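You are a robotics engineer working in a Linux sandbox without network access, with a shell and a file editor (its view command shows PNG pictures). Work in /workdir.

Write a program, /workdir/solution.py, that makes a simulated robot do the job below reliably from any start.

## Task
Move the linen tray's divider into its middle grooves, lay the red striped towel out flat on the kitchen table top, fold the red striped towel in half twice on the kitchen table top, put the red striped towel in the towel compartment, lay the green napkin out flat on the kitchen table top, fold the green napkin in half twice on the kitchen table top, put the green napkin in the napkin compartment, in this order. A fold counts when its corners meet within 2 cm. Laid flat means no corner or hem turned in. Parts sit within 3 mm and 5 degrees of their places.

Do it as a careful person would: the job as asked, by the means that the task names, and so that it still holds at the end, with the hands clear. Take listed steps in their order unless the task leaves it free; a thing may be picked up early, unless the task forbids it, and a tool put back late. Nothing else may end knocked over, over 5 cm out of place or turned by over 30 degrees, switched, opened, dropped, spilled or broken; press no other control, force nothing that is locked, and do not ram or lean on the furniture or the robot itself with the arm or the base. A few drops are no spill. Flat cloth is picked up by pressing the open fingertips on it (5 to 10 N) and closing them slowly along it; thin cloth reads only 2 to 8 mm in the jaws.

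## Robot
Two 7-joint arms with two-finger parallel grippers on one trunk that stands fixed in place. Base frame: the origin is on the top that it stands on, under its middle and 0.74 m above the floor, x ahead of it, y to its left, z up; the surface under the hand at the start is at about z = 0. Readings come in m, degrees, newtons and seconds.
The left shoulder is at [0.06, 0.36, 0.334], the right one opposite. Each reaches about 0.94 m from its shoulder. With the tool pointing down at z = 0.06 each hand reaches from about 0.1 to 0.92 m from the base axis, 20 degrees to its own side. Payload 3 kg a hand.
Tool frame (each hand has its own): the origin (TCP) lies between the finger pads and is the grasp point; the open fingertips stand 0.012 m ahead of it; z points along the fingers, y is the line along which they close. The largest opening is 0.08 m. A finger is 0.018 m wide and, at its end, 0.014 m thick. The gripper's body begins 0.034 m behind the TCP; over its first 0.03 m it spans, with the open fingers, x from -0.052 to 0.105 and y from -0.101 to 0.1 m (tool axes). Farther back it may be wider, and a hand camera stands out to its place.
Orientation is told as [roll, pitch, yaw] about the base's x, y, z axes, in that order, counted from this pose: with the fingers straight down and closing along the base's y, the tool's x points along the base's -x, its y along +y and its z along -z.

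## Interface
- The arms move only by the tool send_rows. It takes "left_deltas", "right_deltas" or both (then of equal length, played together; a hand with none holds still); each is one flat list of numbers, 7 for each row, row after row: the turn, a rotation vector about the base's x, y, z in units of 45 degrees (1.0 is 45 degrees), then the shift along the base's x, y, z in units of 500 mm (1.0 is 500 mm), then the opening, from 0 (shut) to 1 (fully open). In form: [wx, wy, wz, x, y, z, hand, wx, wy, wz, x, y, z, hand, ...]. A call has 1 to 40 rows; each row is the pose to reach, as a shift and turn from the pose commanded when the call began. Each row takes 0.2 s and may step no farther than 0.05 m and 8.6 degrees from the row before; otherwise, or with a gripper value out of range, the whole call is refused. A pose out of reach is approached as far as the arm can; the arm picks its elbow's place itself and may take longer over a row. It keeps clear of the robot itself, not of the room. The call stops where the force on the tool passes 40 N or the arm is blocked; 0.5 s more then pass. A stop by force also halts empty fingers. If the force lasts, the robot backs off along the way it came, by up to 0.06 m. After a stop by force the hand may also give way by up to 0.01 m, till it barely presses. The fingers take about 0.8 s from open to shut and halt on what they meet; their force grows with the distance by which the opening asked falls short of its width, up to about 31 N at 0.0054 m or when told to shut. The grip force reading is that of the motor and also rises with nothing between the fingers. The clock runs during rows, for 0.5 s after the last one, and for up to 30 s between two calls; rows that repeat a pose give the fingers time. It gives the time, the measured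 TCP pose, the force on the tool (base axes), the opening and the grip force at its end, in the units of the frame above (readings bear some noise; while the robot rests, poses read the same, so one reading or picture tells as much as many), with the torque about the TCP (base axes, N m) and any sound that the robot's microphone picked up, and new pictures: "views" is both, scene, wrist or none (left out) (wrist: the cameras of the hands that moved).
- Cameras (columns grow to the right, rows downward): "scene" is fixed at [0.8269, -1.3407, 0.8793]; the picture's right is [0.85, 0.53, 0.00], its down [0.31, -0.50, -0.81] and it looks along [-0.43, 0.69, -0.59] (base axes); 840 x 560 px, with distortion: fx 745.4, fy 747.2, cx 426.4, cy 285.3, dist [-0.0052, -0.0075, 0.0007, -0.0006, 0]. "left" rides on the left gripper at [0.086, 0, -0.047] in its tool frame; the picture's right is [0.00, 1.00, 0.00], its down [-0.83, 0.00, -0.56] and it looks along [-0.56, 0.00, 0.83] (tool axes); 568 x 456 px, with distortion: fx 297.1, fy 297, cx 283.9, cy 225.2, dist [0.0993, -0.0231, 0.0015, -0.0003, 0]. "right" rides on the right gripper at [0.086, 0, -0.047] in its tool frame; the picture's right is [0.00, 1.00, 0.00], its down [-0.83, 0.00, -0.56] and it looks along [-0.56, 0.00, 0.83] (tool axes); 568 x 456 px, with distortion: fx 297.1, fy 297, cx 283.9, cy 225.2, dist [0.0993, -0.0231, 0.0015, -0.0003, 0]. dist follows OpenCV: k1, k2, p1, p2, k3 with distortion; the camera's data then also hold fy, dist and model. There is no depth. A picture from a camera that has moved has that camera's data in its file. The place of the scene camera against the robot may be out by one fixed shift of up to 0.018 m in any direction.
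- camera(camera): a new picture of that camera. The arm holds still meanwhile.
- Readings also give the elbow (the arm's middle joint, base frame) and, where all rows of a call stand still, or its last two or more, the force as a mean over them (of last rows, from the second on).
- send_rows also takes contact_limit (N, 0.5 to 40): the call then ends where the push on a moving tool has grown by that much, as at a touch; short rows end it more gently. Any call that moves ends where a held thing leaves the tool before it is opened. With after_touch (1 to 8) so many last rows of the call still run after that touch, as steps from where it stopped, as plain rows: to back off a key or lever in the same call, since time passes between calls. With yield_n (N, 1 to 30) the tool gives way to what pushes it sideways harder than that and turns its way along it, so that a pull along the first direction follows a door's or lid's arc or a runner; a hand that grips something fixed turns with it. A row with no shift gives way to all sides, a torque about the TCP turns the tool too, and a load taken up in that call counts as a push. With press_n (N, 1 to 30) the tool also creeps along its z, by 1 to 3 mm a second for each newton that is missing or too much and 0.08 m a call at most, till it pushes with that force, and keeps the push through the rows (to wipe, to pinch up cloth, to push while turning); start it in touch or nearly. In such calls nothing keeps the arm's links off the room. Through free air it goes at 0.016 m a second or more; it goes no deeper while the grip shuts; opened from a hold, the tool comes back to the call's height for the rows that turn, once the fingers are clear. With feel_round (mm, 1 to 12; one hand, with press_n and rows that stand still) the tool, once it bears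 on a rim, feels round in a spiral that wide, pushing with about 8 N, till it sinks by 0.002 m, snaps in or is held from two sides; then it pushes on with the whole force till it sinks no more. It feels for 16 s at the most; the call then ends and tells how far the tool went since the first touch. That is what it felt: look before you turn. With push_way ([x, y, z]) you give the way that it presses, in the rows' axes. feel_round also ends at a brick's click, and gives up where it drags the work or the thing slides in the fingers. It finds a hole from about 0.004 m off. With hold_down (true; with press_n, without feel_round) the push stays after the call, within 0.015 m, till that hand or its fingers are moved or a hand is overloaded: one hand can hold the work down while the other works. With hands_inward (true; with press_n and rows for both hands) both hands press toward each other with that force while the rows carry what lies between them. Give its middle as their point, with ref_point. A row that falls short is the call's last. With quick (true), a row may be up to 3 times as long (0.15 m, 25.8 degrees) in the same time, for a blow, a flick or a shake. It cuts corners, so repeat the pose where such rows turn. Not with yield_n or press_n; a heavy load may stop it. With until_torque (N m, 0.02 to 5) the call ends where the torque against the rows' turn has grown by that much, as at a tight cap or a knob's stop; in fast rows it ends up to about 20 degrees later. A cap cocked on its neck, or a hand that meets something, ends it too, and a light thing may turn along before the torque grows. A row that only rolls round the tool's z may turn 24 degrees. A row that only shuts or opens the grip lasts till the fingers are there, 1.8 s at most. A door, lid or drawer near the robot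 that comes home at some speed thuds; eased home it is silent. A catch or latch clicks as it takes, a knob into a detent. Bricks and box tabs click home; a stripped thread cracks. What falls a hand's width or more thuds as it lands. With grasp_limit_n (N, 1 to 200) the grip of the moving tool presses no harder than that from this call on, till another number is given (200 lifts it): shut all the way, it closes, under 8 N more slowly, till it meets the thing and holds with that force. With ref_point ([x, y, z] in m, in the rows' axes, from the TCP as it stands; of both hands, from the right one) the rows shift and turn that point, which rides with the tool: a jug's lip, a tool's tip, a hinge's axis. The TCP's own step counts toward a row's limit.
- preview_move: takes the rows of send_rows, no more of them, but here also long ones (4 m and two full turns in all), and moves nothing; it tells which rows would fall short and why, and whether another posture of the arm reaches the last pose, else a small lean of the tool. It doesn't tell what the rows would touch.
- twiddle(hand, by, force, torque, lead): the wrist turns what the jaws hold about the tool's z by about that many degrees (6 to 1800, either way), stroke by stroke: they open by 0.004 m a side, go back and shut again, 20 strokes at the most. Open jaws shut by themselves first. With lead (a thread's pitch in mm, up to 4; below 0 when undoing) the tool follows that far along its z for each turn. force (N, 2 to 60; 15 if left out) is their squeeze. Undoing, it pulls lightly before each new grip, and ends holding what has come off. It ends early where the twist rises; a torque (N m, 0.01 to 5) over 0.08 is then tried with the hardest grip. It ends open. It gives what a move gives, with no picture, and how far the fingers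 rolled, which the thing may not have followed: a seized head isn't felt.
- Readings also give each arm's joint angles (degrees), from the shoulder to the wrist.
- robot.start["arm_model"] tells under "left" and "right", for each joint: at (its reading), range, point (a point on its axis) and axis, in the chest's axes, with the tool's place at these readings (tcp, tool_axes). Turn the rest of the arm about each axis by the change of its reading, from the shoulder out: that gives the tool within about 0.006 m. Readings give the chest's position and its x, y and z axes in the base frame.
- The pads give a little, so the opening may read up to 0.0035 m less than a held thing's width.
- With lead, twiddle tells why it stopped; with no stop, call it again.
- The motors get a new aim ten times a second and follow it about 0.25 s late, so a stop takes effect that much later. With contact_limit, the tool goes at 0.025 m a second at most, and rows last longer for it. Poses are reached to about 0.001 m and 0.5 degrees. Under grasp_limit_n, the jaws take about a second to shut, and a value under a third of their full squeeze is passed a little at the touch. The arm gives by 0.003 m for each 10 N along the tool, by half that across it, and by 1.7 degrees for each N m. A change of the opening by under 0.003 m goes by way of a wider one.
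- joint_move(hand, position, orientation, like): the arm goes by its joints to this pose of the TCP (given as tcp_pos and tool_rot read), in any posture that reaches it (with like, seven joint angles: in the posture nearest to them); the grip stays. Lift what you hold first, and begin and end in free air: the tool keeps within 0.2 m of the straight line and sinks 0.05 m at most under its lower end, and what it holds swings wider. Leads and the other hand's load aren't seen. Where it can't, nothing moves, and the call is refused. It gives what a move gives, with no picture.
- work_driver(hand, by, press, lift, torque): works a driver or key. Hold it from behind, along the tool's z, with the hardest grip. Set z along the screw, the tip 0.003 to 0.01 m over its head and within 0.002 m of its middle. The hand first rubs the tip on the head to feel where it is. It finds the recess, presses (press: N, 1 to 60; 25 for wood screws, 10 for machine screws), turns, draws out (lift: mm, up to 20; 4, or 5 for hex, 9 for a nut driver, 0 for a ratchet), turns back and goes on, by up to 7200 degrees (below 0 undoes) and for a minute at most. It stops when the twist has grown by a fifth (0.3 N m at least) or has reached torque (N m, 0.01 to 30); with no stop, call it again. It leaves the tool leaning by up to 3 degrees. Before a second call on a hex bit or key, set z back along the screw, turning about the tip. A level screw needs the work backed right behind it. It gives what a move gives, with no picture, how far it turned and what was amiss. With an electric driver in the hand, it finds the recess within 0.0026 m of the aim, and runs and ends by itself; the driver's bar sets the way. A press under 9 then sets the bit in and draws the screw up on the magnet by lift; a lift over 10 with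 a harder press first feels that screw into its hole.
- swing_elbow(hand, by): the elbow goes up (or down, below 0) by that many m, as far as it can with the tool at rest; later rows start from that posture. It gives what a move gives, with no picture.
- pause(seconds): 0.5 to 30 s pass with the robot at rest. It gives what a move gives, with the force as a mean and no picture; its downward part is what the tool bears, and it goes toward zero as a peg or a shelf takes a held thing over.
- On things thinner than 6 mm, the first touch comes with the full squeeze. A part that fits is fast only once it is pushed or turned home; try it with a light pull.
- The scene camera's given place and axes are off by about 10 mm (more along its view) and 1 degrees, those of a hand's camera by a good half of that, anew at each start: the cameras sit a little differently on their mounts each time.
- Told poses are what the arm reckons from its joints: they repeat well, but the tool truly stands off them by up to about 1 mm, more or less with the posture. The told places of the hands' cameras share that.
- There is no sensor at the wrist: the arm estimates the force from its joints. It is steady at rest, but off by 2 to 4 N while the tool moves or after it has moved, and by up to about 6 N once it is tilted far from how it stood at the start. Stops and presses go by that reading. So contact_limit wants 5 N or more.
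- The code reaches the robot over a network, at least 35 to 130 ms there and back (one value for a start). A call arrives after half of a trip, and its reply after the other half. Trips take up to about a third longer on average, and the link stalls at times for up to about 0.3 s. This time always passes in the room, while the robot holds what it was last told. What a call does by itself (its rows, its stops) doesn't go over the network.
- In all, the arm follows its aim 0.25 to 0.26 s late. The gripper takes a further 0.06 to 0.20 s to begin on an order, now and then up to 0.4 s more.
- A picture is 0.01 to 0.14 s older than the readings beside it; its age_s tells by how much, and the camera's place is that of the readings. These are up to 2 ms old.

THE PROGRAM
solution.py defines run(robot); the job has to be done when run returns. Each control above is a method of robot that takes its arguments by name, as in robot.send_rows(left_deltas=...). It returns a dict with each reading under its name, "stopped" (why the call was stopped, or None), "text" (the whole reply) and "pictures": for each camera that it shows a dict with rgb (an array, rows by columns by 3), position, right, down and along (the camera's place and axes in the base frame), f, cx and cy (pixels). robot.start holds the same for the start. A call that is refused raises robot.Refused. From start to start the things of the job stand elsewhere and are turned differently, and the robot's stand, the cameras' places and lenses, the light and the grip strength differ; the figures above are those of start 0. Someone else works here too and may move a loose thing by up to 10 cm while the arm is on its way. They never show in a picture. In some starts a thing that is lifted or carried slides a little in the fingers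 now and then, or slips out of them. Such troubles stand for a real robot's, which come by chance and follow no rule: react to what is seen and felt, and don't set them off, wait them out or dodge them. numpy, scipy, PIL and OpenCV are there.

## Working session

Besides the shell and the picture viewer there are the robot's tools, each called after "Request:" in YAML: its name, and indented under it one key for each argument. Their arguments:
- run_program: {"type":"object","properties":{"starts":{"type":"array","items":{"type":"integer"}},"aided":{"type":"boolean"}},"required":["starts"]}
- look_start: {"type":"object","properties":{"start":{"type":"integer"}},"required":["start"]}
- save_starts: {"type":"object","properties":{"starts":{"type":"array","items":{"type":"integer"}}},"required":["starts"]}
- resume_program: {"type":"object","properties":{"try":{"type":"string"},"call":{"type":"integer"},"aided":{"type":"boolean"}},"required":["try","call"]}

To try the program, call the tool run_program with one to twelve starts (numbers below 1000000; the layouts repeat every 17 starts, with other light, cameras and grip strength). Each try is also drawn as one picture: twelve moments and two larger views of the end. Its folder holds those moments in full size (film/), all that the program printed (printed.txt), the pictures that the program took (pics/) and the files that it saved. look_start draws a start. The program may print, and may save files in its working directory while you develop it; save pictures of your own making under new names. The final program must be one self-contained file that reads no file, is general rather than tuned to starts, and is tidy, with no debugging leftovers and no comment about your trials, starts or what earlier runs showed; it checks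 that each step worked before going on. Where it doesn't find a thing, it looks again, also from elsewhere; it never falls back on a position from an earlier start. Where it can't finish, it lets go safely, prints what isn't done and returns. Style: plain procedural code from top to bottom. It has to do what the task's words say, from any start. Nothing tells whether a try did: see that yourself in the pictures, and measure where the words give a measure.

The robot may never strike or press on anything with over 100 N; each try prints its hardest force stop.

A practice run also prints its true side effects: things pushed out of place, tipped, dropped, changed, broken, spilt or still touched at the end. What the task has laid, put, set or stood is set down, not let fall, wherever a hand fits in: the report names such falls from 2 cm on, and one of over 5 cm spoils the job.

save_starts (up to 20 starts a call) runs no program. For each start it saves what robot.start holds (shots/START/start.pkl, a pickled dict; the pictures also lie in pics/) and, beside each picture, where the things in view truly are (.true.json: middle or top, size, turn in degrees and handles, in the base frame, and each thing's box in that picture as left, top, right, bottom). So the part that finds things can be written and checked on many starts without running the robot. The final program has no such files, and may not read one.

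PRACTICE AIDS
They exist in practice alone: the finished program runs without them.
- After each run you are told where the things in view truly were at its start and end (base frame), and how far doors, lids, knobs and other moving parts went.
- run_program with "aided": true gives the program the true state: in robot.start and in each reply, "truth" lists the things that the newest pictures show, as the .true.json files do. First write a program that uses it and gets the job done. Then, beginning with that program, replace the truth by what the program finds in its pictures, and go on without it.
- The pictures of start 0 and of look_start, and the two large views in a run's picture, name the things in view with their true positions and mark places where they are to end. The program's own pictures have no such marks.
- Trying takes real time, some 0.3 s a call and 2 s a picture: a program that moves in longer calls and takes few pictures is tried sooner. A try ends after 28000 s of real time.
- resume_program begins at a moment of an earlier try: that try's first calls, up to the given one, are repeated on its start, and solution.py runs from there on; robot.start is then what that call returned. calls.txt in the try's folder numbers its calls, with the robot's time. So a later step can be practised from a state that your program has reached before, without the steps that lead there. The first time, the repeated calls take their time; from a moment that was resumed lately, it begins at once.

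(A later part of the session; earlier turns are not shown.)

```bash
cd /workdir; cat src/b_vision.py; cat src/c_room.py
```

```text
# ---------------------------------------------------------------- cameras

MM = 0.001


def remount(pic, fix):
    """The picture with its camera's place corrected by a turn and a shift in the camera's own axes."""
    return {**pic, 'axes': Rotation.from_rotvec(fix[:3]).as_matrix() @ pic['axes'],
            'position': pic['position'] + fix[3:] @ pic['axes']}


def picture(hand, tag=''):
    raw = call('camera', camera=hand)['pictures'][hand]
    pic = {'rgb': np.ascontiguousarray(raw['rgb']), 'hand': hand, 'opening': jaws(hand), 'tool': (tcp(hand), axes(hand)),
           'position': np.array(raw['position'], float),
           'axes': np.array([raw['right'], raw['down'], raw['along']], float),
           'lens': np.array([[raw['f'], 0, raw['cx']], [0, raw.get('fy', raw['f']), raw['cy']], [0, 0, 1]], float),
           'dist': np.array(raw.get('dist', np.zeros(5)), float)}
    pic = remount(pic, S['mount'][hand])
    dev_save(pic, tag)
    return pic


def pixels(pic, points):
    q = (np.asarray(points, float) - pic['position']) @ pic['axes'].T
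    depth = np.maximum(q[..., 2], 1e-3)
    x, y = q[..., 0] / depth, q[..., 1] / depth
    k1, k2, p1, p2, k3 = pic['dist']
    r2 = x * x + y * y
    swell = 1 + r2 * (k1 + r2 * (k2 + r2 * k3))
    u = pic['lens'][0, 0] * (x * swell + 2 * p1 * x * y + p2 * (r2 + 2 * x * x)) + pic['lens'][0, 2]
    v = pic['lens'][1, 1] * (y * swell + p1 * (r2 + 2 * y * y) + 2 * p2 * x * y) + pic['lens'][1, 2]
    return np.where((r2 < 2.2)[..., None], np.stack([u, v], -1), -99.0)


def on_table(pic, uv):
    flat = cv2.undistortPoints(np.asarray(uv, float).reshape(-1, 1, 2), pic['lens'], pic['dist']).reshape(-1, 2)
    rays = np.c_[flat, np.ones(len(flat))] @ pic['axes']
    return (pic['position'] - rays * (pic['position'][2] / rays[:, 2:]))[:, :2]


def clear_of_fingers(pic):
    """The pixels that the hand's own fingers do not cover."""
    clear = np.ones(pic['rgb'].shape[:2], np.uint8)
    clear[:2] = clear[-2:] = clear[:, :2] = clear[:, -2:] = 0
    origin, turn = pic['tool']
    for side in (-1, 1):
        finger = np.array([(x, side * (pic['opening'] / 2 + y), z) for x in (-0.01, 0.01)
                           for y, z in ((-0.002, 0.0125), (0.014, 0.0125), (-0.001, -0.016), (0.012, -0.033), (0.023, -0.02), (0.027, -0.027))])
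        uv = pixels(pic, origin + finger @ turn.T)
        cv2.fillConvexPoly(clear, cv2.convexHull(uv[uv[:, 1] > 0].astype(np.int32)), 0)
    return clear


def redraw(pic, points):
    """The colours that the picture shows at a grid of points, and which of them it shows."""
    uv = pixels(pic, points).astype(np.float32)
    rgb = cv2.remap(pic['rgb'], uv, None, cv2.INTER_LINEAR).astype(np.float32)
    return rgb, cv2.remap(clear_of_fingers(pic), uv, None, cv2.INTER_NEAREST) > 0


def grid(box, z):
    """Points a millimetre apart in a level box (x from, x to, y from, y to): rows along x, columns along y."""
    x, y = np.meshgrid(np.arange(box[0], box[1], MM), np.arange(box[2], box[3], MM), indexing='ij')
    return np.stack([x, y, np.full_like(x, z)], -1)


def blur(image, sigma):
    return cv2.GaussianBlur(image.astype(np.float32), (0, 0), sigma)


def morph(mask, operation, size):
    disc = cv2.getStructuringElement(cv2.MORPH_ELLIPSE, (2 * size + 1, 2 * size + 1))
    return cv2.morphologyEx(mask.astype(np.uint8), operation, disc) > 0


def colours(rgb, sigma=0.9):
    """Hue in degrees, saturation and brightness."""
    rgb = blur(rgb, sigma)
    r, g, b = rgb[..., 0], rgb[..., 1], rgb[..., 2]
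    bright = np.maximum(np.maximum(r, g), b)
    hue = np.degrees(np.arctan2(np.sqrt(3) * (g - b), 2 * r - g - b))
    return hue, (bright - np.minimum(np.minimum(r, g), b)) / (bright + 1), bright


def wooden(pic, rgb):
    hue, saturation, bright = colours(rgb, 1.5)
    wood_hue, wood_saturation = S['wood'][pic['hand']]
    return (np.abs(hue - wood_hue + 1) < 5.5) & (saturation > wood_saturation - 0.17) & (bright > 25)


def learn_wood(pic, box):
    rgb, seen = redraw(pic, grid(box, 0))
    hue, saturation, _ = colours(rgb, 1.5)
    S['wood'][pic['hand']] = float(np.median(hue[seen])), float(np.median(saturation[seen]))


def grain(pic, box):
    rgb, seen = redraw(pic, grid(box, 0))
    light = np.log(rgb[..., 0] + rgb[..., 1] + 8)
    bare = morph(morph(wooden(pic, rgb), cv2.MORPH_CLOSE, 2) & seen, cv2.MORPH_ERODE, 5)
    return np.clip(blur(light, 1) - blur(light, 4), -0.06, 0.06), bare


def grain_matches(one, two, box, reach):
    """Where patches of the table's grain lie in two views, and how firmly each is fixed in each direction."""
    (first, bare_first), (second, bare_second) = one, two
    half, rim = 24, 24 + reach
    matches = []
    for i in range(rim, first.shape[0] - rim, 20):
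        for j in range(rim, first.shape[1] - rim, 20):
            patch = np.s_[i - half:i + half + 1, j - half:j + half + 1]
            if not (bare_first[patch].all() and bare_second[patch].all()):
                continue
            fit = cv2.matchTemplate(second[i - rim:i + rim + 1, j - rim:j + rim + 1], first[patch], cv2.TM_CCOEFF_NORMED)
            a, b = np.unravel_index(np.argmax(fit), fit.shape)
            if fit[a, b] < 0.6 or not (0 < a < 2 * reach and 0 < b < 2 * reach):
                continue
            n = fit[a - 1:a + 2, b - 1:b + 2]
            skew = (n[0, 0] + n[2, 2] - n[0, 2] - n[2, 0]) / 4
            peak = -np.array([[n[0, 1] + n[2, 1] - 2 * n[1, 1], skew], [skew, n[1, 0] + n[1, 2] - 2 * n[1, 1]]])
            firmness, directions = np.linalg.eigh(peak)
            if firmness[0] > 1e-3:
                shift = np.clip(np.linalg.solve(peak, [(n[2, 1] - n[0, 1]) / 2, (n[1, 2] - n[1, 0]) / 2]), -1, 1)
                p = np.array([box[0] + i * MM, box[2] + j * MM])
                matches.append((at(p, 0), at(p + (shift + [a - reach, b - reach]) * MM, 0),
                                (directions * np.sqrt(firmness / firmness[1])).T))
    return matches


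def mount_error(pics, box):
    """The correction of a hand camera's place that makes its views of the table's grain agree."""
    fix = np.zeros(6)
    for reach in (20, 5):
        fixed = [remount(pic, fix) for pic in pics]
        grains = [grain(pic, box) for pic in fixed]
        pairs = []
        for a in range(len(pics)):
            for b in range(a):
                matches = grain_matches(grains[a], grains[b], box, reach)
                if matches:
                    p, q, weight = map(np.array, zip(*matches))
                    pairs.append((pics[a], pixels(fixed[a], p), pics[b], pixels(fixed[b], q), weight))
        for scale in (4.0, 1.0, 0.4):
            fix = least_squares(disagreement, fix, args=(pairs,), loss='cauchy', f_scale=scale, x_scale=0.005).x
    log('mount', np.degrees(fix[:3]), fix[3:], [len(p[1]) for p in pairs], np.median(np.abs(disagreement(fix, pairs))))
    return fix


def disagreement(fix, pairs):
    gaps = [np.einsum('nij,nj->ni', weight, on_table(remount(one, fix), u) - on_table(remount(two, fix), v)).ravel()
            for one, u, two, v, weight in pairs]
    return np.concatenate(gaps + [0.04 * fix]) / MM


# ---------------------------------------------------------------- seeing cloth

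def dyed(pic, cloth, hue, saturation, bright):
    """Where the cloth's own colour shows."""
    wood_hue = S['wood'][pic['hand']][0]
    vivid = saturation * bright > 5
    if cloth == 'towel':
        return vivid & (hue < wood_hue - 12) & (hue > -35) & (saturation > 0.2)
    return vivid & (hue > wood_hue + 24) & (hue < 165) & (saturation > 0.12)


def over_table(p, margin=0.0):
    table = S['table']
    return (p[..., 0] < table['front'] - margin) & (p[..., 1] < table['left'] - margin) & (p[..., 1] > table['right'] + margin)


def see_cloth(pic, cloth, box, z=0.002):
    """The outline of the cloth as it lies in the box, or None."""
    points = grid(box, z)
    rgb, seen = redraw(pic, points)
    hue, saturation, bright = colours(rgb)
    colour = morph(seen & over_table(points, -0.08) & dyed(pic, cloth, hue, saturation, bright), cv2.MORPH_OPEN, 1)
    mask = colour
    if cloth == 'towel':
        stripes = seen & over_table(points, 0.003) & ~over_tray(points, 0.004) & morph(colour, cv2.MORPH_DILATE, 15)
        stripes &= (saturation < S['wood'][pic['hand']][1] - 0.2) & (bright > 45)
        mask = colour | morph(stripes, cv2.MORPH_OPEN, 1)
    mask = morph(mask, cv2.MORPH_CLOSE, 4)
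    contours = cv2.findContours(mask.astype(np.uint8), cv2.RETR_EXTERNAL, cv2.CHAIN_APPROX_NONE)[0]
    contour = max(contours, key=cv2.contourArea, default=None)
    if contour is None or cv2.contourArea(contour) < 400:
        return None
    mask = cv2.drawContours(np.zeros(mask.shape, np.uint8), [contour], -1, 1, -1) > 0
    cells = contour[:, 0, ::-1]
    unseen = morph(np.pad(~seen, 1, constant_values=True), cv2.MORPH_DILATE, 5)[1:-1, 1:-1]
    shape = {'box': box, 'mask': mask, 'area': mask.sum() * MM * MM, 'middle': points[mask].mean(0)[:2],
             'cut': unseen[cells[:, 0], cells[:, 1]].any(), 'unseen': unseen, 'outline': evenly(cells * MM + [box[0], box[2]])}
    shape['corners'] = corners_of(shape)
    shape['stripes'] = stripe_directions(mask, colour) if cloth == 'towel' else None
    return shape


def evenly(loop):
    """A closed line, counterclockwise, with its points a millimetre apart."""
    if np.sum(loop[:, 0] * np.roll(loop[:, 1], -1) - loop[:, 1] * np.roll(loop[:, 0], -1)) < 0:
        loop = loop[::-1]
    loop = (np.roll(loop, 1, 0) + loop + np.roll(loop, -1, 0)) / 3
    loop = np.r_[loop, loop[:1]]
    run = np.r_[0, np.cumsum(np.linalg.norm(np.diff(loop, axis=0), axis=1))]
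    marks = np.arange(0, run[-1], MM)
    return np.c_[np.interp(marks, run, loop[:, 0]), np.interp(marks, run, loop[:, 1])]


def lookup(shape, layer, p):
    cell = np.round((np.asarray(p) - [shape['box'][0], shape['box'][2]]) / MM).astype(int)
    return layer[np.clip(cell[..., 0], 0, layer.shape[0] - 1), np.clip(cell[..., 1], 0, layer.shape[1] - 1)]


def line_through(points):
    """A point of the best line, its direction from the first point to the last, and the points' scatter about it."""
    middle = points.mean(0)
    direction = np.linalg.svd(points - middle, full_matrices=False)[2][0]
    direction *= np.sign(direction @ (points[-1] - points[0])) or 1
    return middle, direction, float(np.std((points - middle) @ across(direction)))


def crossing(p, d, q, e):
    sine = across(e) @ d
    return p + d * (across(e) @ (q - p)) / sine if abs(sine) > 0.05 else (p + q) / 2


def corners_of(shape):
    """The outline's jutting corners: place, the directions of both edges, angle, and how far from clean each is."""
    line = shape['outline']
    count = len(line)
    back, ahead = np.roll(line, 22, 0) - line, np.roll(line, -22, 0) - line
    angle = np.degrees(np.arctan2(back[:, 1], back[:, 0]) - np.arctan2(ahead[:, 1], ahead[:, 0])) % 360
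    corners = []
    for k in np.flatnonzero(angle < 135):
        if np.argmin(angle[np.arange(k - 15, k + 16) % count]) != 15 or lookup(shape, shape['unseen'], line[k]):
            continue
        p, d, rough_back = line_through(line[(k - np.arange(7, 40)) % count])
        q, e, rough_ahead = line_through(line[(k + np.arange(7, 40)) % count])
        point = crossing(p, d, q, e)
        blunt = np.linalg.norm(line - point, axis=1).min()
        opening = (heading(d) - heading(e)) % 360
        corners.append({'at': point if blunt < 0.008 else line[k], 'index': k, 'back': d, 'ahead': e, 'angle': opening,
                        'flaw': abs(opening - 90) / 25 + blunt / 0.012 + (rough_back + rough_ahead) / 0.004})
    return corners


def rectangle_of(shape):
    """The four corners of the outline's rectangle (near right, far right, far left, near left) and how well it fits."""
    line = shape['outline']
    quad = cv2.boxPoints(cv2.minAreaRect((line / MM).astype(np.float32))).astype(float) * MM
    quad = quad[np.argsort([wrap(heading(p - quad.mean(0))) for p in quad])]
    sides = []
    for a, b in zip(quad, np.roll(quad, -1, 0)):
        along, inward = (line - a) @ unit(b - a), (line - a) @ across(unit(b - a))
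        near = line[(inward < 0.03) & (along > 0.15 * gap(a, b)) & (along < 0.85 * gap(a, b))]
        sides.append(line_through(near)[:2] if len(near) > 10 else (a, unit(b - a)))
    quad = np.array([crossing(*sides[k - 1], *sides[k]) for k in range(4)])
    missing = [np.linalg.norm(line - p, axis=1).min() for p in quad]
    inside = [cv2.pointPolygonTest((quad / MM).astype(np.float32), tuple(p / MM), True) * MM for p in line[::4]]
    return {'quad': quad, 'missing': np.array(missing), 'stray': float(np.abs(inside).max()),
            'depth': (gap(quad[0], quad[1]) + gap(quad[2], quad[3])) / 2,
            'length': (gap(quad[1], quad[2]) + gap(quad[3], quad[0])) / 2}


def stripe_directions(mask, colour):
    """The direction in which the towel's stripes run at each place."""
    inner = morph(mask, cv2.MORPH_ERODE, 6)
    dx, dy = np.gradient(blur(colour, 2.0))
    return np.degrees(np.arctan2(blur(2 * dx * dy * inner, 12), blur((dx * dx - dy * dy) * inner, 12))) / 2 + 90


def hanging_end(pic, cloth, top):
    """The height of the lowest point of a cloth that hangs from top, or None."""
    sideways = at(across(unit(top[:2] - pic['position'][:2])), 0)
    z, offset = np.meshgrid(np.arange(top[2] - 0.08, 0, -MM), np.arange(-0.17, 0.17, MM), indexing='ij')
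    rgb, seen = redraw(pic, at(top, 0) + offset[..., None] * sideways + z[..., None] * UP)
    mask = morph(seen & dyed(pic, cloth, *colours(rgb, 1.2)), cv2.MORPH_OPEN, 1)
    count, labels = cv2.connectedComponents(morph(mask, cv2.MORPH_DILATE, 10 if cloth == 'towel' else 4).astype(np.uint8))
    sizes = np.bincount(labels[mask], minlength=count)
    return float(z[mask & (labels == np.argmax(sizes))].min()) if sizes.max() > 1200 else None


# ---------------------------------------------------------------- seeing the table and the tray

TRAY_LENGTH, TRAY_WIDTH, TRAY_WALL, TRAY_RIM, TRAY_FLOOR = 0.424, 0.276, 0.011, 0.055, 0.006
DIVIDER_TOP = 0.084


def table_edge(pic, box, axis):
    """Where an edge of the table crosses a box: its x (axis 0) or its y (axis 1)."""
    rgb, seen = redraw(pic, grid(box, 0))
    hue, saturation, _ = colours(rgb)
    pale = np.ma.median(np.ma.array(hue / 10 - saturation / 0.2, mask=~seen), axis=1 - axis)
    wood = np.ma.array(wooden(pic, rgb), mask=~seen).mean(axis=1 - axis)
    inner, outer = (np.s_[:-6], np.s_[6:]) if box[2 * axis] > 0 else (np.s_[6:], np.s_[:-6])
    step = (np.ma.minimum(pale[outer] - pale[inner], 3) * wood[inner] * (1 - wood[outer])).filled(0)
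    if step.max() < 0.1:
        raise Trouble('an edge of the table was not found')
    return box[2 * axis] + (np.argmax(step) + 3) * MM


def in_tray(tray, along, sideways, z):
    """Points given in the tray's own axes."""
    along, sideways, z = np.broadcast_arrays(along, sideways, z)
    xy = tray['middle'] + along[..., None] * tray['along'] + sideways[..., None] * across(tray['along'])
    return np.concatenate([xy, z[..., None]], -1)


def over_tray(p, margin=0.0):
    d = np.asarray(p)[..., :2] - S['tray']['middle']
    along = S['tray']['along']
    return (np.abs(d @ along) < TRAY_LENGTH / 2 + margin) & (np.abs(d @ across(along)) < TRAY_WIDTH / 2 + margin)


def lightness(pic, points):
    rgb, seen = redraw(pic, points)
    return np.log(rgb[..., 1] + 6), seen


def rim_fit(pic, middle, angle, reach, cell):
    """The best place near middle for the tray's rim, a light band on all four sides, at one angle, and how well it fits."""
    tray = {'middle': middle, 'along': toward(angle)}
    m, n, r, w = [int(round(size / cell)) for size in (TRAY_LENGTH / 2, TRAY_WIDTH / 2, reach, TRAY_WALL)]
    i, j = np.ogrid[-m - r - 4:m + r + 5, -n - r - 4:n + r + 5]
    light, seen = lightness(pic, in_tray(tray, i * cell, j * cell, TRAY_RIM))
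    di, dj = [np.clip(d * MM / cell, -0.03, 0.03) * morph(seen, cv2.MORPH_ERODE, 3) for d in np.gradient(blur(light, 1))]
    di, dj = cv2.blur(di.astype(np.float32), (2 * n + 1, 1)), cv2.blur(dj.astype(np.float32), (1, 2 * m + 1))
    i, j = np.ogrid[m + 4:m + 2 * r + 5, n + 4:n + 2 * r + 5]
    sides = [di[i - m, j] - di[i - m + w, j], di[i + m - w, j] - di[i + m, j],
             dj[i, j - n] - dj[i, j - n + w], dj[i, j + n - w] - dj[i, j + n]]
    fit = blur(np.prod(np.maximum(sides, 0.001), axis=0) ** 0.25, 0.7) / 0.06
    a, b = np.unravel_index(np.argmax(fit), fit.shape)
    return float(fit[a, b]), angle, in_tray(tray, (a - r) * cell, (b - r) * cell, 0.0)[:2]


def see_tray(pic):
    """The tray's middle and its long direction, or None."""
    fit, angle, middle = max((rim_fit(pic, pic['position'][:2], a, 0.16, 2 * MM) for a in range(-44, 45, 2)), key=lambda f: f[0])
    fit, angle, middle = max((rim_fit(pic, middle, angle + a, 0.006, MM) for a in np.arange(-2, 2.1, 0.25)), key=lambda f: f[0])
    log('tray', fit, angle, middle)
    return {'middle': middle, 'along': toward(angle)} if fit > 0.35 else None


def trough(values, offsets, width):
    """The offset of the trough that runs through a grid of values (a row for each offset), and its depth."""
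    profile = np.median(values, axis=1)
    cells = int(width / (offsets[1] - offsets[0]))
    smooth = np.convolve(profile, np.ones(cells) / cells, 'same')
    contrast = np.minimum(np.roll(smooth, cells), np.roll(smooth, -cells)) - smooth
    k = 2 * cells + np.argmax(contrast[2 * cells:-2 * cells])
    near = np.s_[k - cells:k + cells + 1]
    weight = np.clip((smooth[k] + contrast[k] - profile[near]) / max(contrast[k], 1e-3) - 0.3, 1e-6, 0.4)
    return float(weight @ offsets[near] / weight.sum()), float(contrast[k])


def see_grooves(pic, tray):
    """The tray's place, refined on its pair of middle grooves; None if they do not show."""
    offsets = np.arange(-0.03, 0.03, 0.00025)
    ends = []
    for side in (-1, 1):
        wall = side * (TRAY_WIDTH / 2 - 0.009)
        light, _ = lightness(pic, in_tray(tray, offsets[:, None], wall, np.linspace(0.025, 0.05, 12)))
        offset, contrast = trough(light, offsets, 0.007)
        log('groove', offset, contrast)
        if contrast < 0.12:
            return None
        ends.append(in_tray(tray, offset, wall, 0.0)[:2])
    return {'middle': (ends[0] + ends[1]) / 2, 'along': -across(unit(ends[1] - ends[0]))}


def see_divider(pic, tray):
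    """Roughly how far along the tray the divider stands: where it is much redder than the tray."""
    offsets = np.arange(-TRAY_LENGTH / 2, TRAY_LENGTH / 2, MM)
    rgb, _ = redraw(pic, in_tray(tray, offsets[:, None], np.linspace(-0.1, 0.1, 40), DIVIDER_TOP - 0.004))
    hue = np.median(colours(rgb)[0], axis=1)
    brown = np.flatnonzero(hue < 0.6 * hue.min() + 0.4 * np.median(hue))
    log('divider', offsets[brown[[0, -1]]], np.median(hue) - hue.min())
    if np.median(hue) - hue.min() < 5:
        return None
    eye = (pic['position'][:2] - tray['middle']) @ tray['along']
    ends = offsets[brown[[0, -1]]] + [0.003, -0.003]
    return float(ends[np.argmax(np.abs(ends - eye))])


def see_divider_edge(pic, tray, rough):
    """From straight above: how far along the tray the divider's top edge is, or None."""
    offsets = np.arange(rough - 0.025, rough + 0.025, 0.00025)
    rgb, _ = redraw(pic, in_tray(tray, offsets[:, None], np.linspace(-0.04, 0.04, 40), DIVIDER_TOP))
    offset, contrast = trough(colours(rgb)[0], offsets, 0.006)
    log('divider edge', offset, contrast)
    return offset if contrast > 3 else None


def word_match(ink, word):
    """How much a patch of ink, with its line running along the rows, looks like a word."""
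    page = cv2.putText(np.zeros((90, 400), np.uint8), word, (10, 70), cv2.FONT_HERSHEY_SIMPLEX, 2, 255, 7)
    x, y, w, h = cv2.boundingRect(page)
    page = blur(cv2.resize(page[y:y + h, x:x + w], ink.shape[::-1], interpolation=cv2.INTER_AREA), 1.5)
    return max(np.corrcoef(blur(ink, 1.5).ravel(), view.ravel())[0, 1] for view in (page, page[::-1, ::-1]))


def read_labels(pic, tray):
    """For each cloth, the half of the tray that bears its label: 1 for the far one, -1 for the near one."""
    votes = 0
    for half in (-1, 1):
        along, sideways = np.meshgrid(half * 0.055 + np.arange(-0.04, 0.04, MM), np.arange(-0.11, 0.11, MM), indexing='ij')
        light = blur(lightness(pic, in_tray(tray, along, sideways, TRAY_FLOOR))[0], 0.7)
        ink = cv2.morphologyEx(light, cv2.MORPH_BLACKHAT, np.ones((9, 9), np.uint8))
        x, y, w, h = cv2.boundingRect(morph(ink > 0.4 * np.percentile(ink, 98), cv2.MORPH_OPEN, 1).astype(np.uint8))
        ink = np.minimum(ink[y:y + h, x:x + w], 0.6 * np.percentile(ink, 98))
        votes += half * (word_match(ink, 'TOWELS') - word_match(ink, 'NAPKINS'))
        log('label', half, w, h, word_match(ink, 'TOWELS'), word_match(ink, 'NAPKINS'))
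    return {'towel': 1 if votes > 0 else -1, 'napkin': -1 if votes > 0 else 1}
```

```bash
cd /workdir; cat src/d_hands.py
```

```text
# ---------------------------------------------------------------- looking about

PARKED = {'left': way((0.46, 0.64, 0.30), -60, WIDE), 'right': way((0.48, -0.48, 0.30), 0, WIDE)}
BESIDE_BENCH = way((0.45, -0.15, 0.28), 90, WIDE)  # where the right hand waits between steps


def away_from_shoulder(hand, least):
    return SHOULDER[hand] + max(least, radius(hand, tcp(hand))) * toward(bearing(hand, tcp(hand)))


def rise(hands, z):
    if any(tcp(hand)[2] < z - 0.01 for hand in hands):
        move(**{hand: [way(at(away_from_shoulder(hand, 0.36), max(z, tcp(hand)[2])))] for hand in hands})


def station(**places):
    """Send the named hands to their waypoints and park the other, keeping over whatever is on the table."""
    ways = {hand: [places.get(hand, PARKED[hand])] for hand in HANDS}
    ways = {hand: w for hand, w in ways.items() if gap(w[0][0], tcp(hand)) > 0.003 or abs(w[0][1] - S['aim'][hand][0]) > 1}
    if ways:
        rise(ways, 0.16)
        move(**ways)
    for hand in ways:
        raise_elbow(hand, 35)


def view_of(hand, spot, height=0.40):
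    r, direction = radius(hand, spot), bearing(hand, spot)
    out = np.clip(r + 0.06, 0.38, 0.58)
    return viewpoint(at(SHOULDER[hand] + out * toward(direction), height), direction, max(0, heading([height, r + 0.06 - out])))


def box_round(p, half):
    return p[0] - half, p[0] + half, p[1] - half, p[1] + half


def bench():
    """The middle of the free table top that both hands reach."""
    return np.array([S['table']['front'] - 0.17, S['table']['left'] - 0.22])


def look_at(cloth, spot, tag):
    if gap(spot, bench()) < 0.13:
        hand, spot = 'left', bench()
        station(left=viewpoint(at(bench() + [0.085, -0.015], 0.46), 0, 0), right=BESIDE_BENCH)
    else:
        hand = 'left' if spot[1] > -0.25 else 'right'
        station(**{hand: view_of(hand, spot, 0.44 if hand == 'left' else 0.38)})
    return see_cloth(picture(hand, tag), cloth, box_round(spot, 0.33))


def find(cloth, tag='find'):
    """The cloth's outline as seen from above, wherever it lies on the table."""
    places = [(0.36, -0.68), bench(), (0.1, -0.7), (0.36, -0.35), S['tray']['middle'], (0.22, 0.1)]
    for spot in S['last seen'][cloth] + places:
        for _ in range(3):
            shape = look_at(cloth, spot, tag)
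            if shape is None or shape['area'] < 0.004:
                break
            if not shape['cut'] or gap(shape['middle'], spot) < 0.03:
                S['last seen'][cloth] = [shape['middle']]
                return shape
            spot = shape['middle']
    raise Trouble(f'the {cloth} is nowhere to be seen')


def survey():
    """Calibrate the hand cameras on the table's grain and measure the table."""
    views = {'left': [((0.42, 0.33, 0.40), -45, 0), ((0.42, 0.20, 0.26), 45, 20), ((0.45, 0.42, 0.22), -135, 30)],
             'right': [((0.40, -0.50, 0.42), -30, 0), ((0.42, -0.52, 0.28), 60, 25), ((0.45, -0.35, 0.25), -90, 30)]}
    boxes = {'left': (0.15, 0.62, 0.03, 0.55), 'right': (0.12, 0.62, -0.85, -0.22)}
    pics = {hand: [] for hand in HANDS}
    for k in range(3):
        station(**{hand: viewpoint(*views[hand][k]) for hand in HANDS})
        for hand in HANDS:
            pics[hand].append(picture(hand, 'cal'))
    for hand in HANDS:
        learn_wood(pics[hand][0], boxes[hand])
        S['mount'][hand] = mount_error(pics[hand], boxes[hand])
    over_bench = remount(pics['left'][0], S['mount']['left'])
    station(left=tray_view((0.35, -0.1)), right=view_of('right', (0.33, -0.68)))
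    S['table'] = {'front': table_edge(over_bench, (0.45, 0.8, 0.15, 0.4), 0),
                  'left': table_edge(over_bench, (0.25, 0.5, 0.4, 0.75), 1),
                  'right': table_edge(picture('right', 'edge'), (0.1, 0.55, -1.05, -0.7), 1)}
    log('table', S['table'], S['wood'])


# ---------------------------------------------------------------- the divider

DIVIDER_GRIP = 0.06  # the height at which the fingers take the standing divider
GROOVE_SEARCH = [(0, 0, 0), (0, 0, -0.5), (0, 0, 0.5), (-1.2, 0, 0), (1.2, 0, 0), (0, -1.5, 0), (0, 1.5, 0), (0, 0, -1), (0, 0, 1),
                 (-2.2, 0, 0), (2.2, 0, 0), (0, -3, 0), (0, 3, 0), (0, -5, 0), (0, 5, 0), (0, 0, 0)]  # mm along, mm across, degrees


def tray_view(spot):
    return viewpoint((spot[0], spot[1] + 0.03, 0.40), -90, 3)


def find_tray():
    """Measure the tray's place; returns the picture that shows it."""
    spots = [S['tray']['middle']] if 'tray' in S else []
    for spot in spots + [(0.35, -0.1), (0.35, 0.08), (0.3, -0.17)]:
        station(left=tray_view(spot))
        pic = picture('left', 'tray')
        tray = see_tray(pic)
        if tray:
            S['tray'] = tray
            return pic
    raise Trouble('the tray is nowhere to be seen')


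def lower_divider(xy, lowest, step, limit):
    """Lower the held divider; returns whether it got down without meeting anything."""
    why = play(plan({'left': [way(at(xy, lowest), lean=(0, 0))]}, step, 0), contact_limit=limit)
    log('lowered', lowest, st('left'))
    if not holding('left'):
        raise Trouble('the divider slipped out')
    return not why or tcp('left')[2] < lowest + 0.002


def level_divider(seated):
    """Press the divider, tilted in the fingers, level on the table; returns the hand's height with the divider home."""
    spot, high = bench() - [0.05, 0.08], seated + TRAY_RIM + 0.035
    go('left', *[way(at(p, z), lean=(0, 0)) for p, z in ((tcp('left'), high), (spot, high), (spot, seated + 0.025))], step=0.03)
    lower_divider(spot, seated - 0.025, 0.004, 16)
    seated = tcp('left')[2] + TRAY_FLOOR
    go('left', way(at(spot, seated + TRAY_RIM + 0.015), lean=(0, 0)), step=0.03)
    return seated


def seat_divider(tray, aim, yaw):
    """Lift the gripped divider over the rim and lower it into the grooves at aim, trying round about if it catches."""
    seated = tcp('left')[2]
    for along, sideways, turn in GROOVE_SEARCH:
        xy = aim + MM * (along * tray['along'] + sideways * across(tray['along']))
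        on_rim = seated + TRAY_RIM - TRAY_FLOOR
        go('left', way(at(tcp('left'), max(tcp('left')[2], on_rim + 0.012)), lean=(0, 0)), step=0.02)
        go('left', way(at(xy, on_rim + 0.012), yaw + turn, lean=(0, 0)), way(at(xy, on_rim + 0.006), lean=(0, 0)), step=0.02)
        if lower_divider(xy, on_rim - 0.008, 0.002, 6) and lower_divider(xy, seated - 0.001, 0.03, 14):
            log('SEAT', along, sideways, turn, 'yes')
            return
        log('SEAT', along, sideways, turn, 'no')
        seated = level_divider(seated)
    raise Trouble('the divider would not go into its grooves')


def move_divider(tray, rough):
    yaw = heading(tray['along']) - 90
    go('left', way(in_tray(tray, rough, 0.0, 0.15), yaw, 0.04, (0, 0)))
    exact = see_divider_edge(picture('left', 'div'), tray, rough)
    if exact is None or abs(exact - rough) > 0.006:
        raise Trouble('the divider is not where it was seen')
    go('left', way(in_tray(tray, exact, 0.0, DIVIDER_GRIP), lean=(0, 0)), step=0.03, ease=2)
    grip(['left'], 0)
    log('div grip', st('left'), S['now']['left_tool_rot'], yaw)
    if jaws('left') < 0.003:
        raise Trouble('the fingers missed the divider')
    seat_divider(tray, tcp('left')[:2] - exact * tray['along'], yaw)


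def set_divider():
    """Move the divider into the middle grooves and see that it stands there."""
    for attempt in range(6):
        pic = find_tray()
        rough = see_divider(pic, S['tray'])
        if rough is None:
            continue
        if attempt and abs(rough) < 0.008:
            S['half'] = read_labels(pic, S['tray'])
            return
        tray = see_grooves(pic, S['tray']) or S['tray']
        try:
            move_divider(tray, see_divider(pic, tray) or rough)
        except Trouble as trouble:
            log('TROUBLE', trouble)
            if holding('left'):
                lower_divider(tcp('left'), DIVIDER_GRIP - 0.01, 0.03, 6)
                raise
        finally:
            grip(['left'], 0.04)
    raise Trouble('the divider is not in its middle grooves')


# ---------------------------------------------------------------- taking hold of cloth

PINCH_Z = 0.014
PINCH = 0.05  # the opening from which a single layer is pinched up


def can_press(hand, p, yaw, lean, least_bend=0):
    """Whether the hand has the reach and the room to press at a place, with its wrist bent enough to feel the push."""
    inward = np.degrees(np.asarray(lean) @ unit(leaning(bearing(hand, p), -1)))
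    bend = inward + 110 * (radius(hand, p) + 0.21 * np.sin(np.radians(inward)) - 0.355)
    return (abs(yaw - bearing(hand, p) + 45 * SIDE[hand]) < 160 and bend > least_bend and reaches(hand, p, lean)
            and headroom(p, yaw, lean) > 0.004)


def level_lean(hand, p, yaw, tilt):
    """The lean nearest to a tilt that keeps both fingertips level and lets the hand press at a place; None if there is none."""
    leans = (leaning(yaw, degrees) for degrees in sorted(range(-39, 22, 3), key=lambda degrees: abs(degrees - tilt)))
    return next((lean for lean in leans if can_press(hand, p, yaw, lean)), None)


def pinch_at(hand, edge, inward, yaw=None, tilt=0):
    """The waypoint for pinching a cloth at a point of its edge, closing across it; None if out of reach."""
    p = at(edge + inward * (PINCH / 2 - 0.003), PINCH_Z)
    if not over_table(at(edge, 0), 0.002) or over_tray(p, 0.045):
        return None
    easiest = easy_yaw(hand, p, heading(inward) + 90, 180)
    for yaw in [easiest, easy_yaw(hand, p, easiest + 180)] if yaw is None else [easy_yaw(hand, p, yaw)]:
        lean = level_lean(hand, p, yaw, tilt)
        if lean is not None:
            return way(p, yaw, PINCH, lean)
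    return None


def leaned(hand, p, yaw, opening, lean):
    """A waypoint that has a given lean if the reach allows it."""
    return way(p, yaw, opening, lean if reaches(hand, p, lean) else None)


def above(spot, height):
    return way(spot[0] + height * UP, spot[1], spot[3], spot[2])


def still_there(hand, cloth, shape, p):
    """Whether the cloth under the hand still lies as it was seen."""
    pic = picture(hand, 'hover')
    points = grid(box_round(p, 0.07), 0.002)[::2, ::2]
    rgb, seen = redraw(pic, points)
    before, now = lookup(shape, shape['mask'], points[..., :2]), dyed(pic, cloth, *colours(rgb))
    gone, come = morph(before, cv2.MORPH_ERODE, 5) & seen, ~morph(before, cv2.MORPH_DILATE, 10) & seen
    log('still there', now[gone].mean() if gone.any() else None, now[come].mean() if come.any() else None)
    return (not gone.any() or now[gone].mean() > 0.4) and (not come.any() or now[come].mean() < 0.3)


def approach(cloth, shape, spots):
    """Bring the open hands just over their spots, making sure on the way that the cloth has not been moved."""
    rise(spots, 0.1)
    move(**{hand: [leaned(hand, at(p, max(0.12, tcp(hand)[2] - 0.15)), yaw, opening, lean), above(spots[hand], 0.086)]
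            for hand, (p, yaw, lean, opening) in spots.items()})
    if not all(still_there(hand, cloth, shape, spot[0]) for hand, spot in spots.items()):
        raise Trouble(f'the {cloth} has been moved')
    move(step=0.03, **{hand: [above(spot, 0.022)] for hand, spot in spots.items()})


def squeeze_fully(hand):
    """Shut the jaws afresh if they do not hold with their full force."""
    for _ in range(2):
        if holding(hand) and squeeze(hand) < 15:
            play({hand: [here(hand, jaws(hand) + 0.003), here(hand, 0), here(hand, 0)]})
            log('RESHUT', st(hand))


def touch_down(spots):
    """Lower the fingertips until they barely touch the cloth."""
    ways = {}
    for hand, spot in spots.items():
        upward = np.abs(tool_axes(*spot[1:3])[2])
        ways[hand] = [above(spot, 0.009 * upward[0] + (spot[3] / 2 + 0.007) * upward[1] + 0.0005)]
    play(plan(ways, 0.006, 2))


def press_shut(spots, force=8, rows=6, slide=0.0):
    """Press the open fingertips on the cloth and close them along it, shifting by slide meanwhile."""
    touch_down(spots)
    for _ in range(3):
        closing = {}
        for hand, spot in spots.items():
            p, yaw, lean, _ = here(hand)
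            left = min(jaws(hand) / spot[3], 1)
            shares = left * np.array([0, 0, *np.linspace(0, 1, rows + 1), 1])
            closing[hand] = [(p + share * slide, yaw, lean, (left - share) * spot[3]) for share in shares]
        if not play(closing, press_n=force):
            break
    grip(spots, 0)
    for hand in spots:
        squeeze_fully(hand)
        log('PINCH', 'ok' if holding(hand) else 'MISS', st(hand))


def pinch(cloth, shape, **spots):
    """Pinch the cloth up at a spot for each named hand. The hands stay down."""
    approach(cloth, shape, spots)
    press_shut(spots)
    return all(holding(hand) for hand in spots)


def lift_off(hands, height):
    """Raise the hands, keeping their lean where the reach allows it."""
    move(step=0.02, **{hand: [leaned(hand, tcp(hand) + height * UP, None, None, S['aim'][hand][1])] for hand in hands})


def let_go(hands, opening=PINCH):
    play({hand: [here(hand, opening)] * 2 for hand in hands})
    lift_off(hands, 0.05)


def pull_taut(least, most):
    """Draw the left hand away from the right until the cloth between them is taut; returns a span just short of that."""
    direction = unit(tcp('left') - tcp('right'))
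    go('left', way(tcp('right') + least * direction, lean=S['aim']['left'][1]), step=0.02)
    before = np.array(S['now']['right_contact_force'])
    log('taut from', least, st('left'), st('right'))
    for limit in (6, 7, 8):
        why = play(plan({'left': [way(tcp('right') + most * direction, lean=S['aim']['left'][1])]}, 0.02, 0), contact_limit=limit)
        pull = (np.array(S['now']['right_contact_force']) - before) @ direction
        log('TAUT', gap(tcp('left'), tcp('right')), pull, st('left'), st('right'))
        if not why or pull > 1.5:
            break
    if not (holding('left') and holding('right')):
        raise Trouble('the cloth slipped out')
    return gap(tcp('left'), tcp('right')) - 0.006
```

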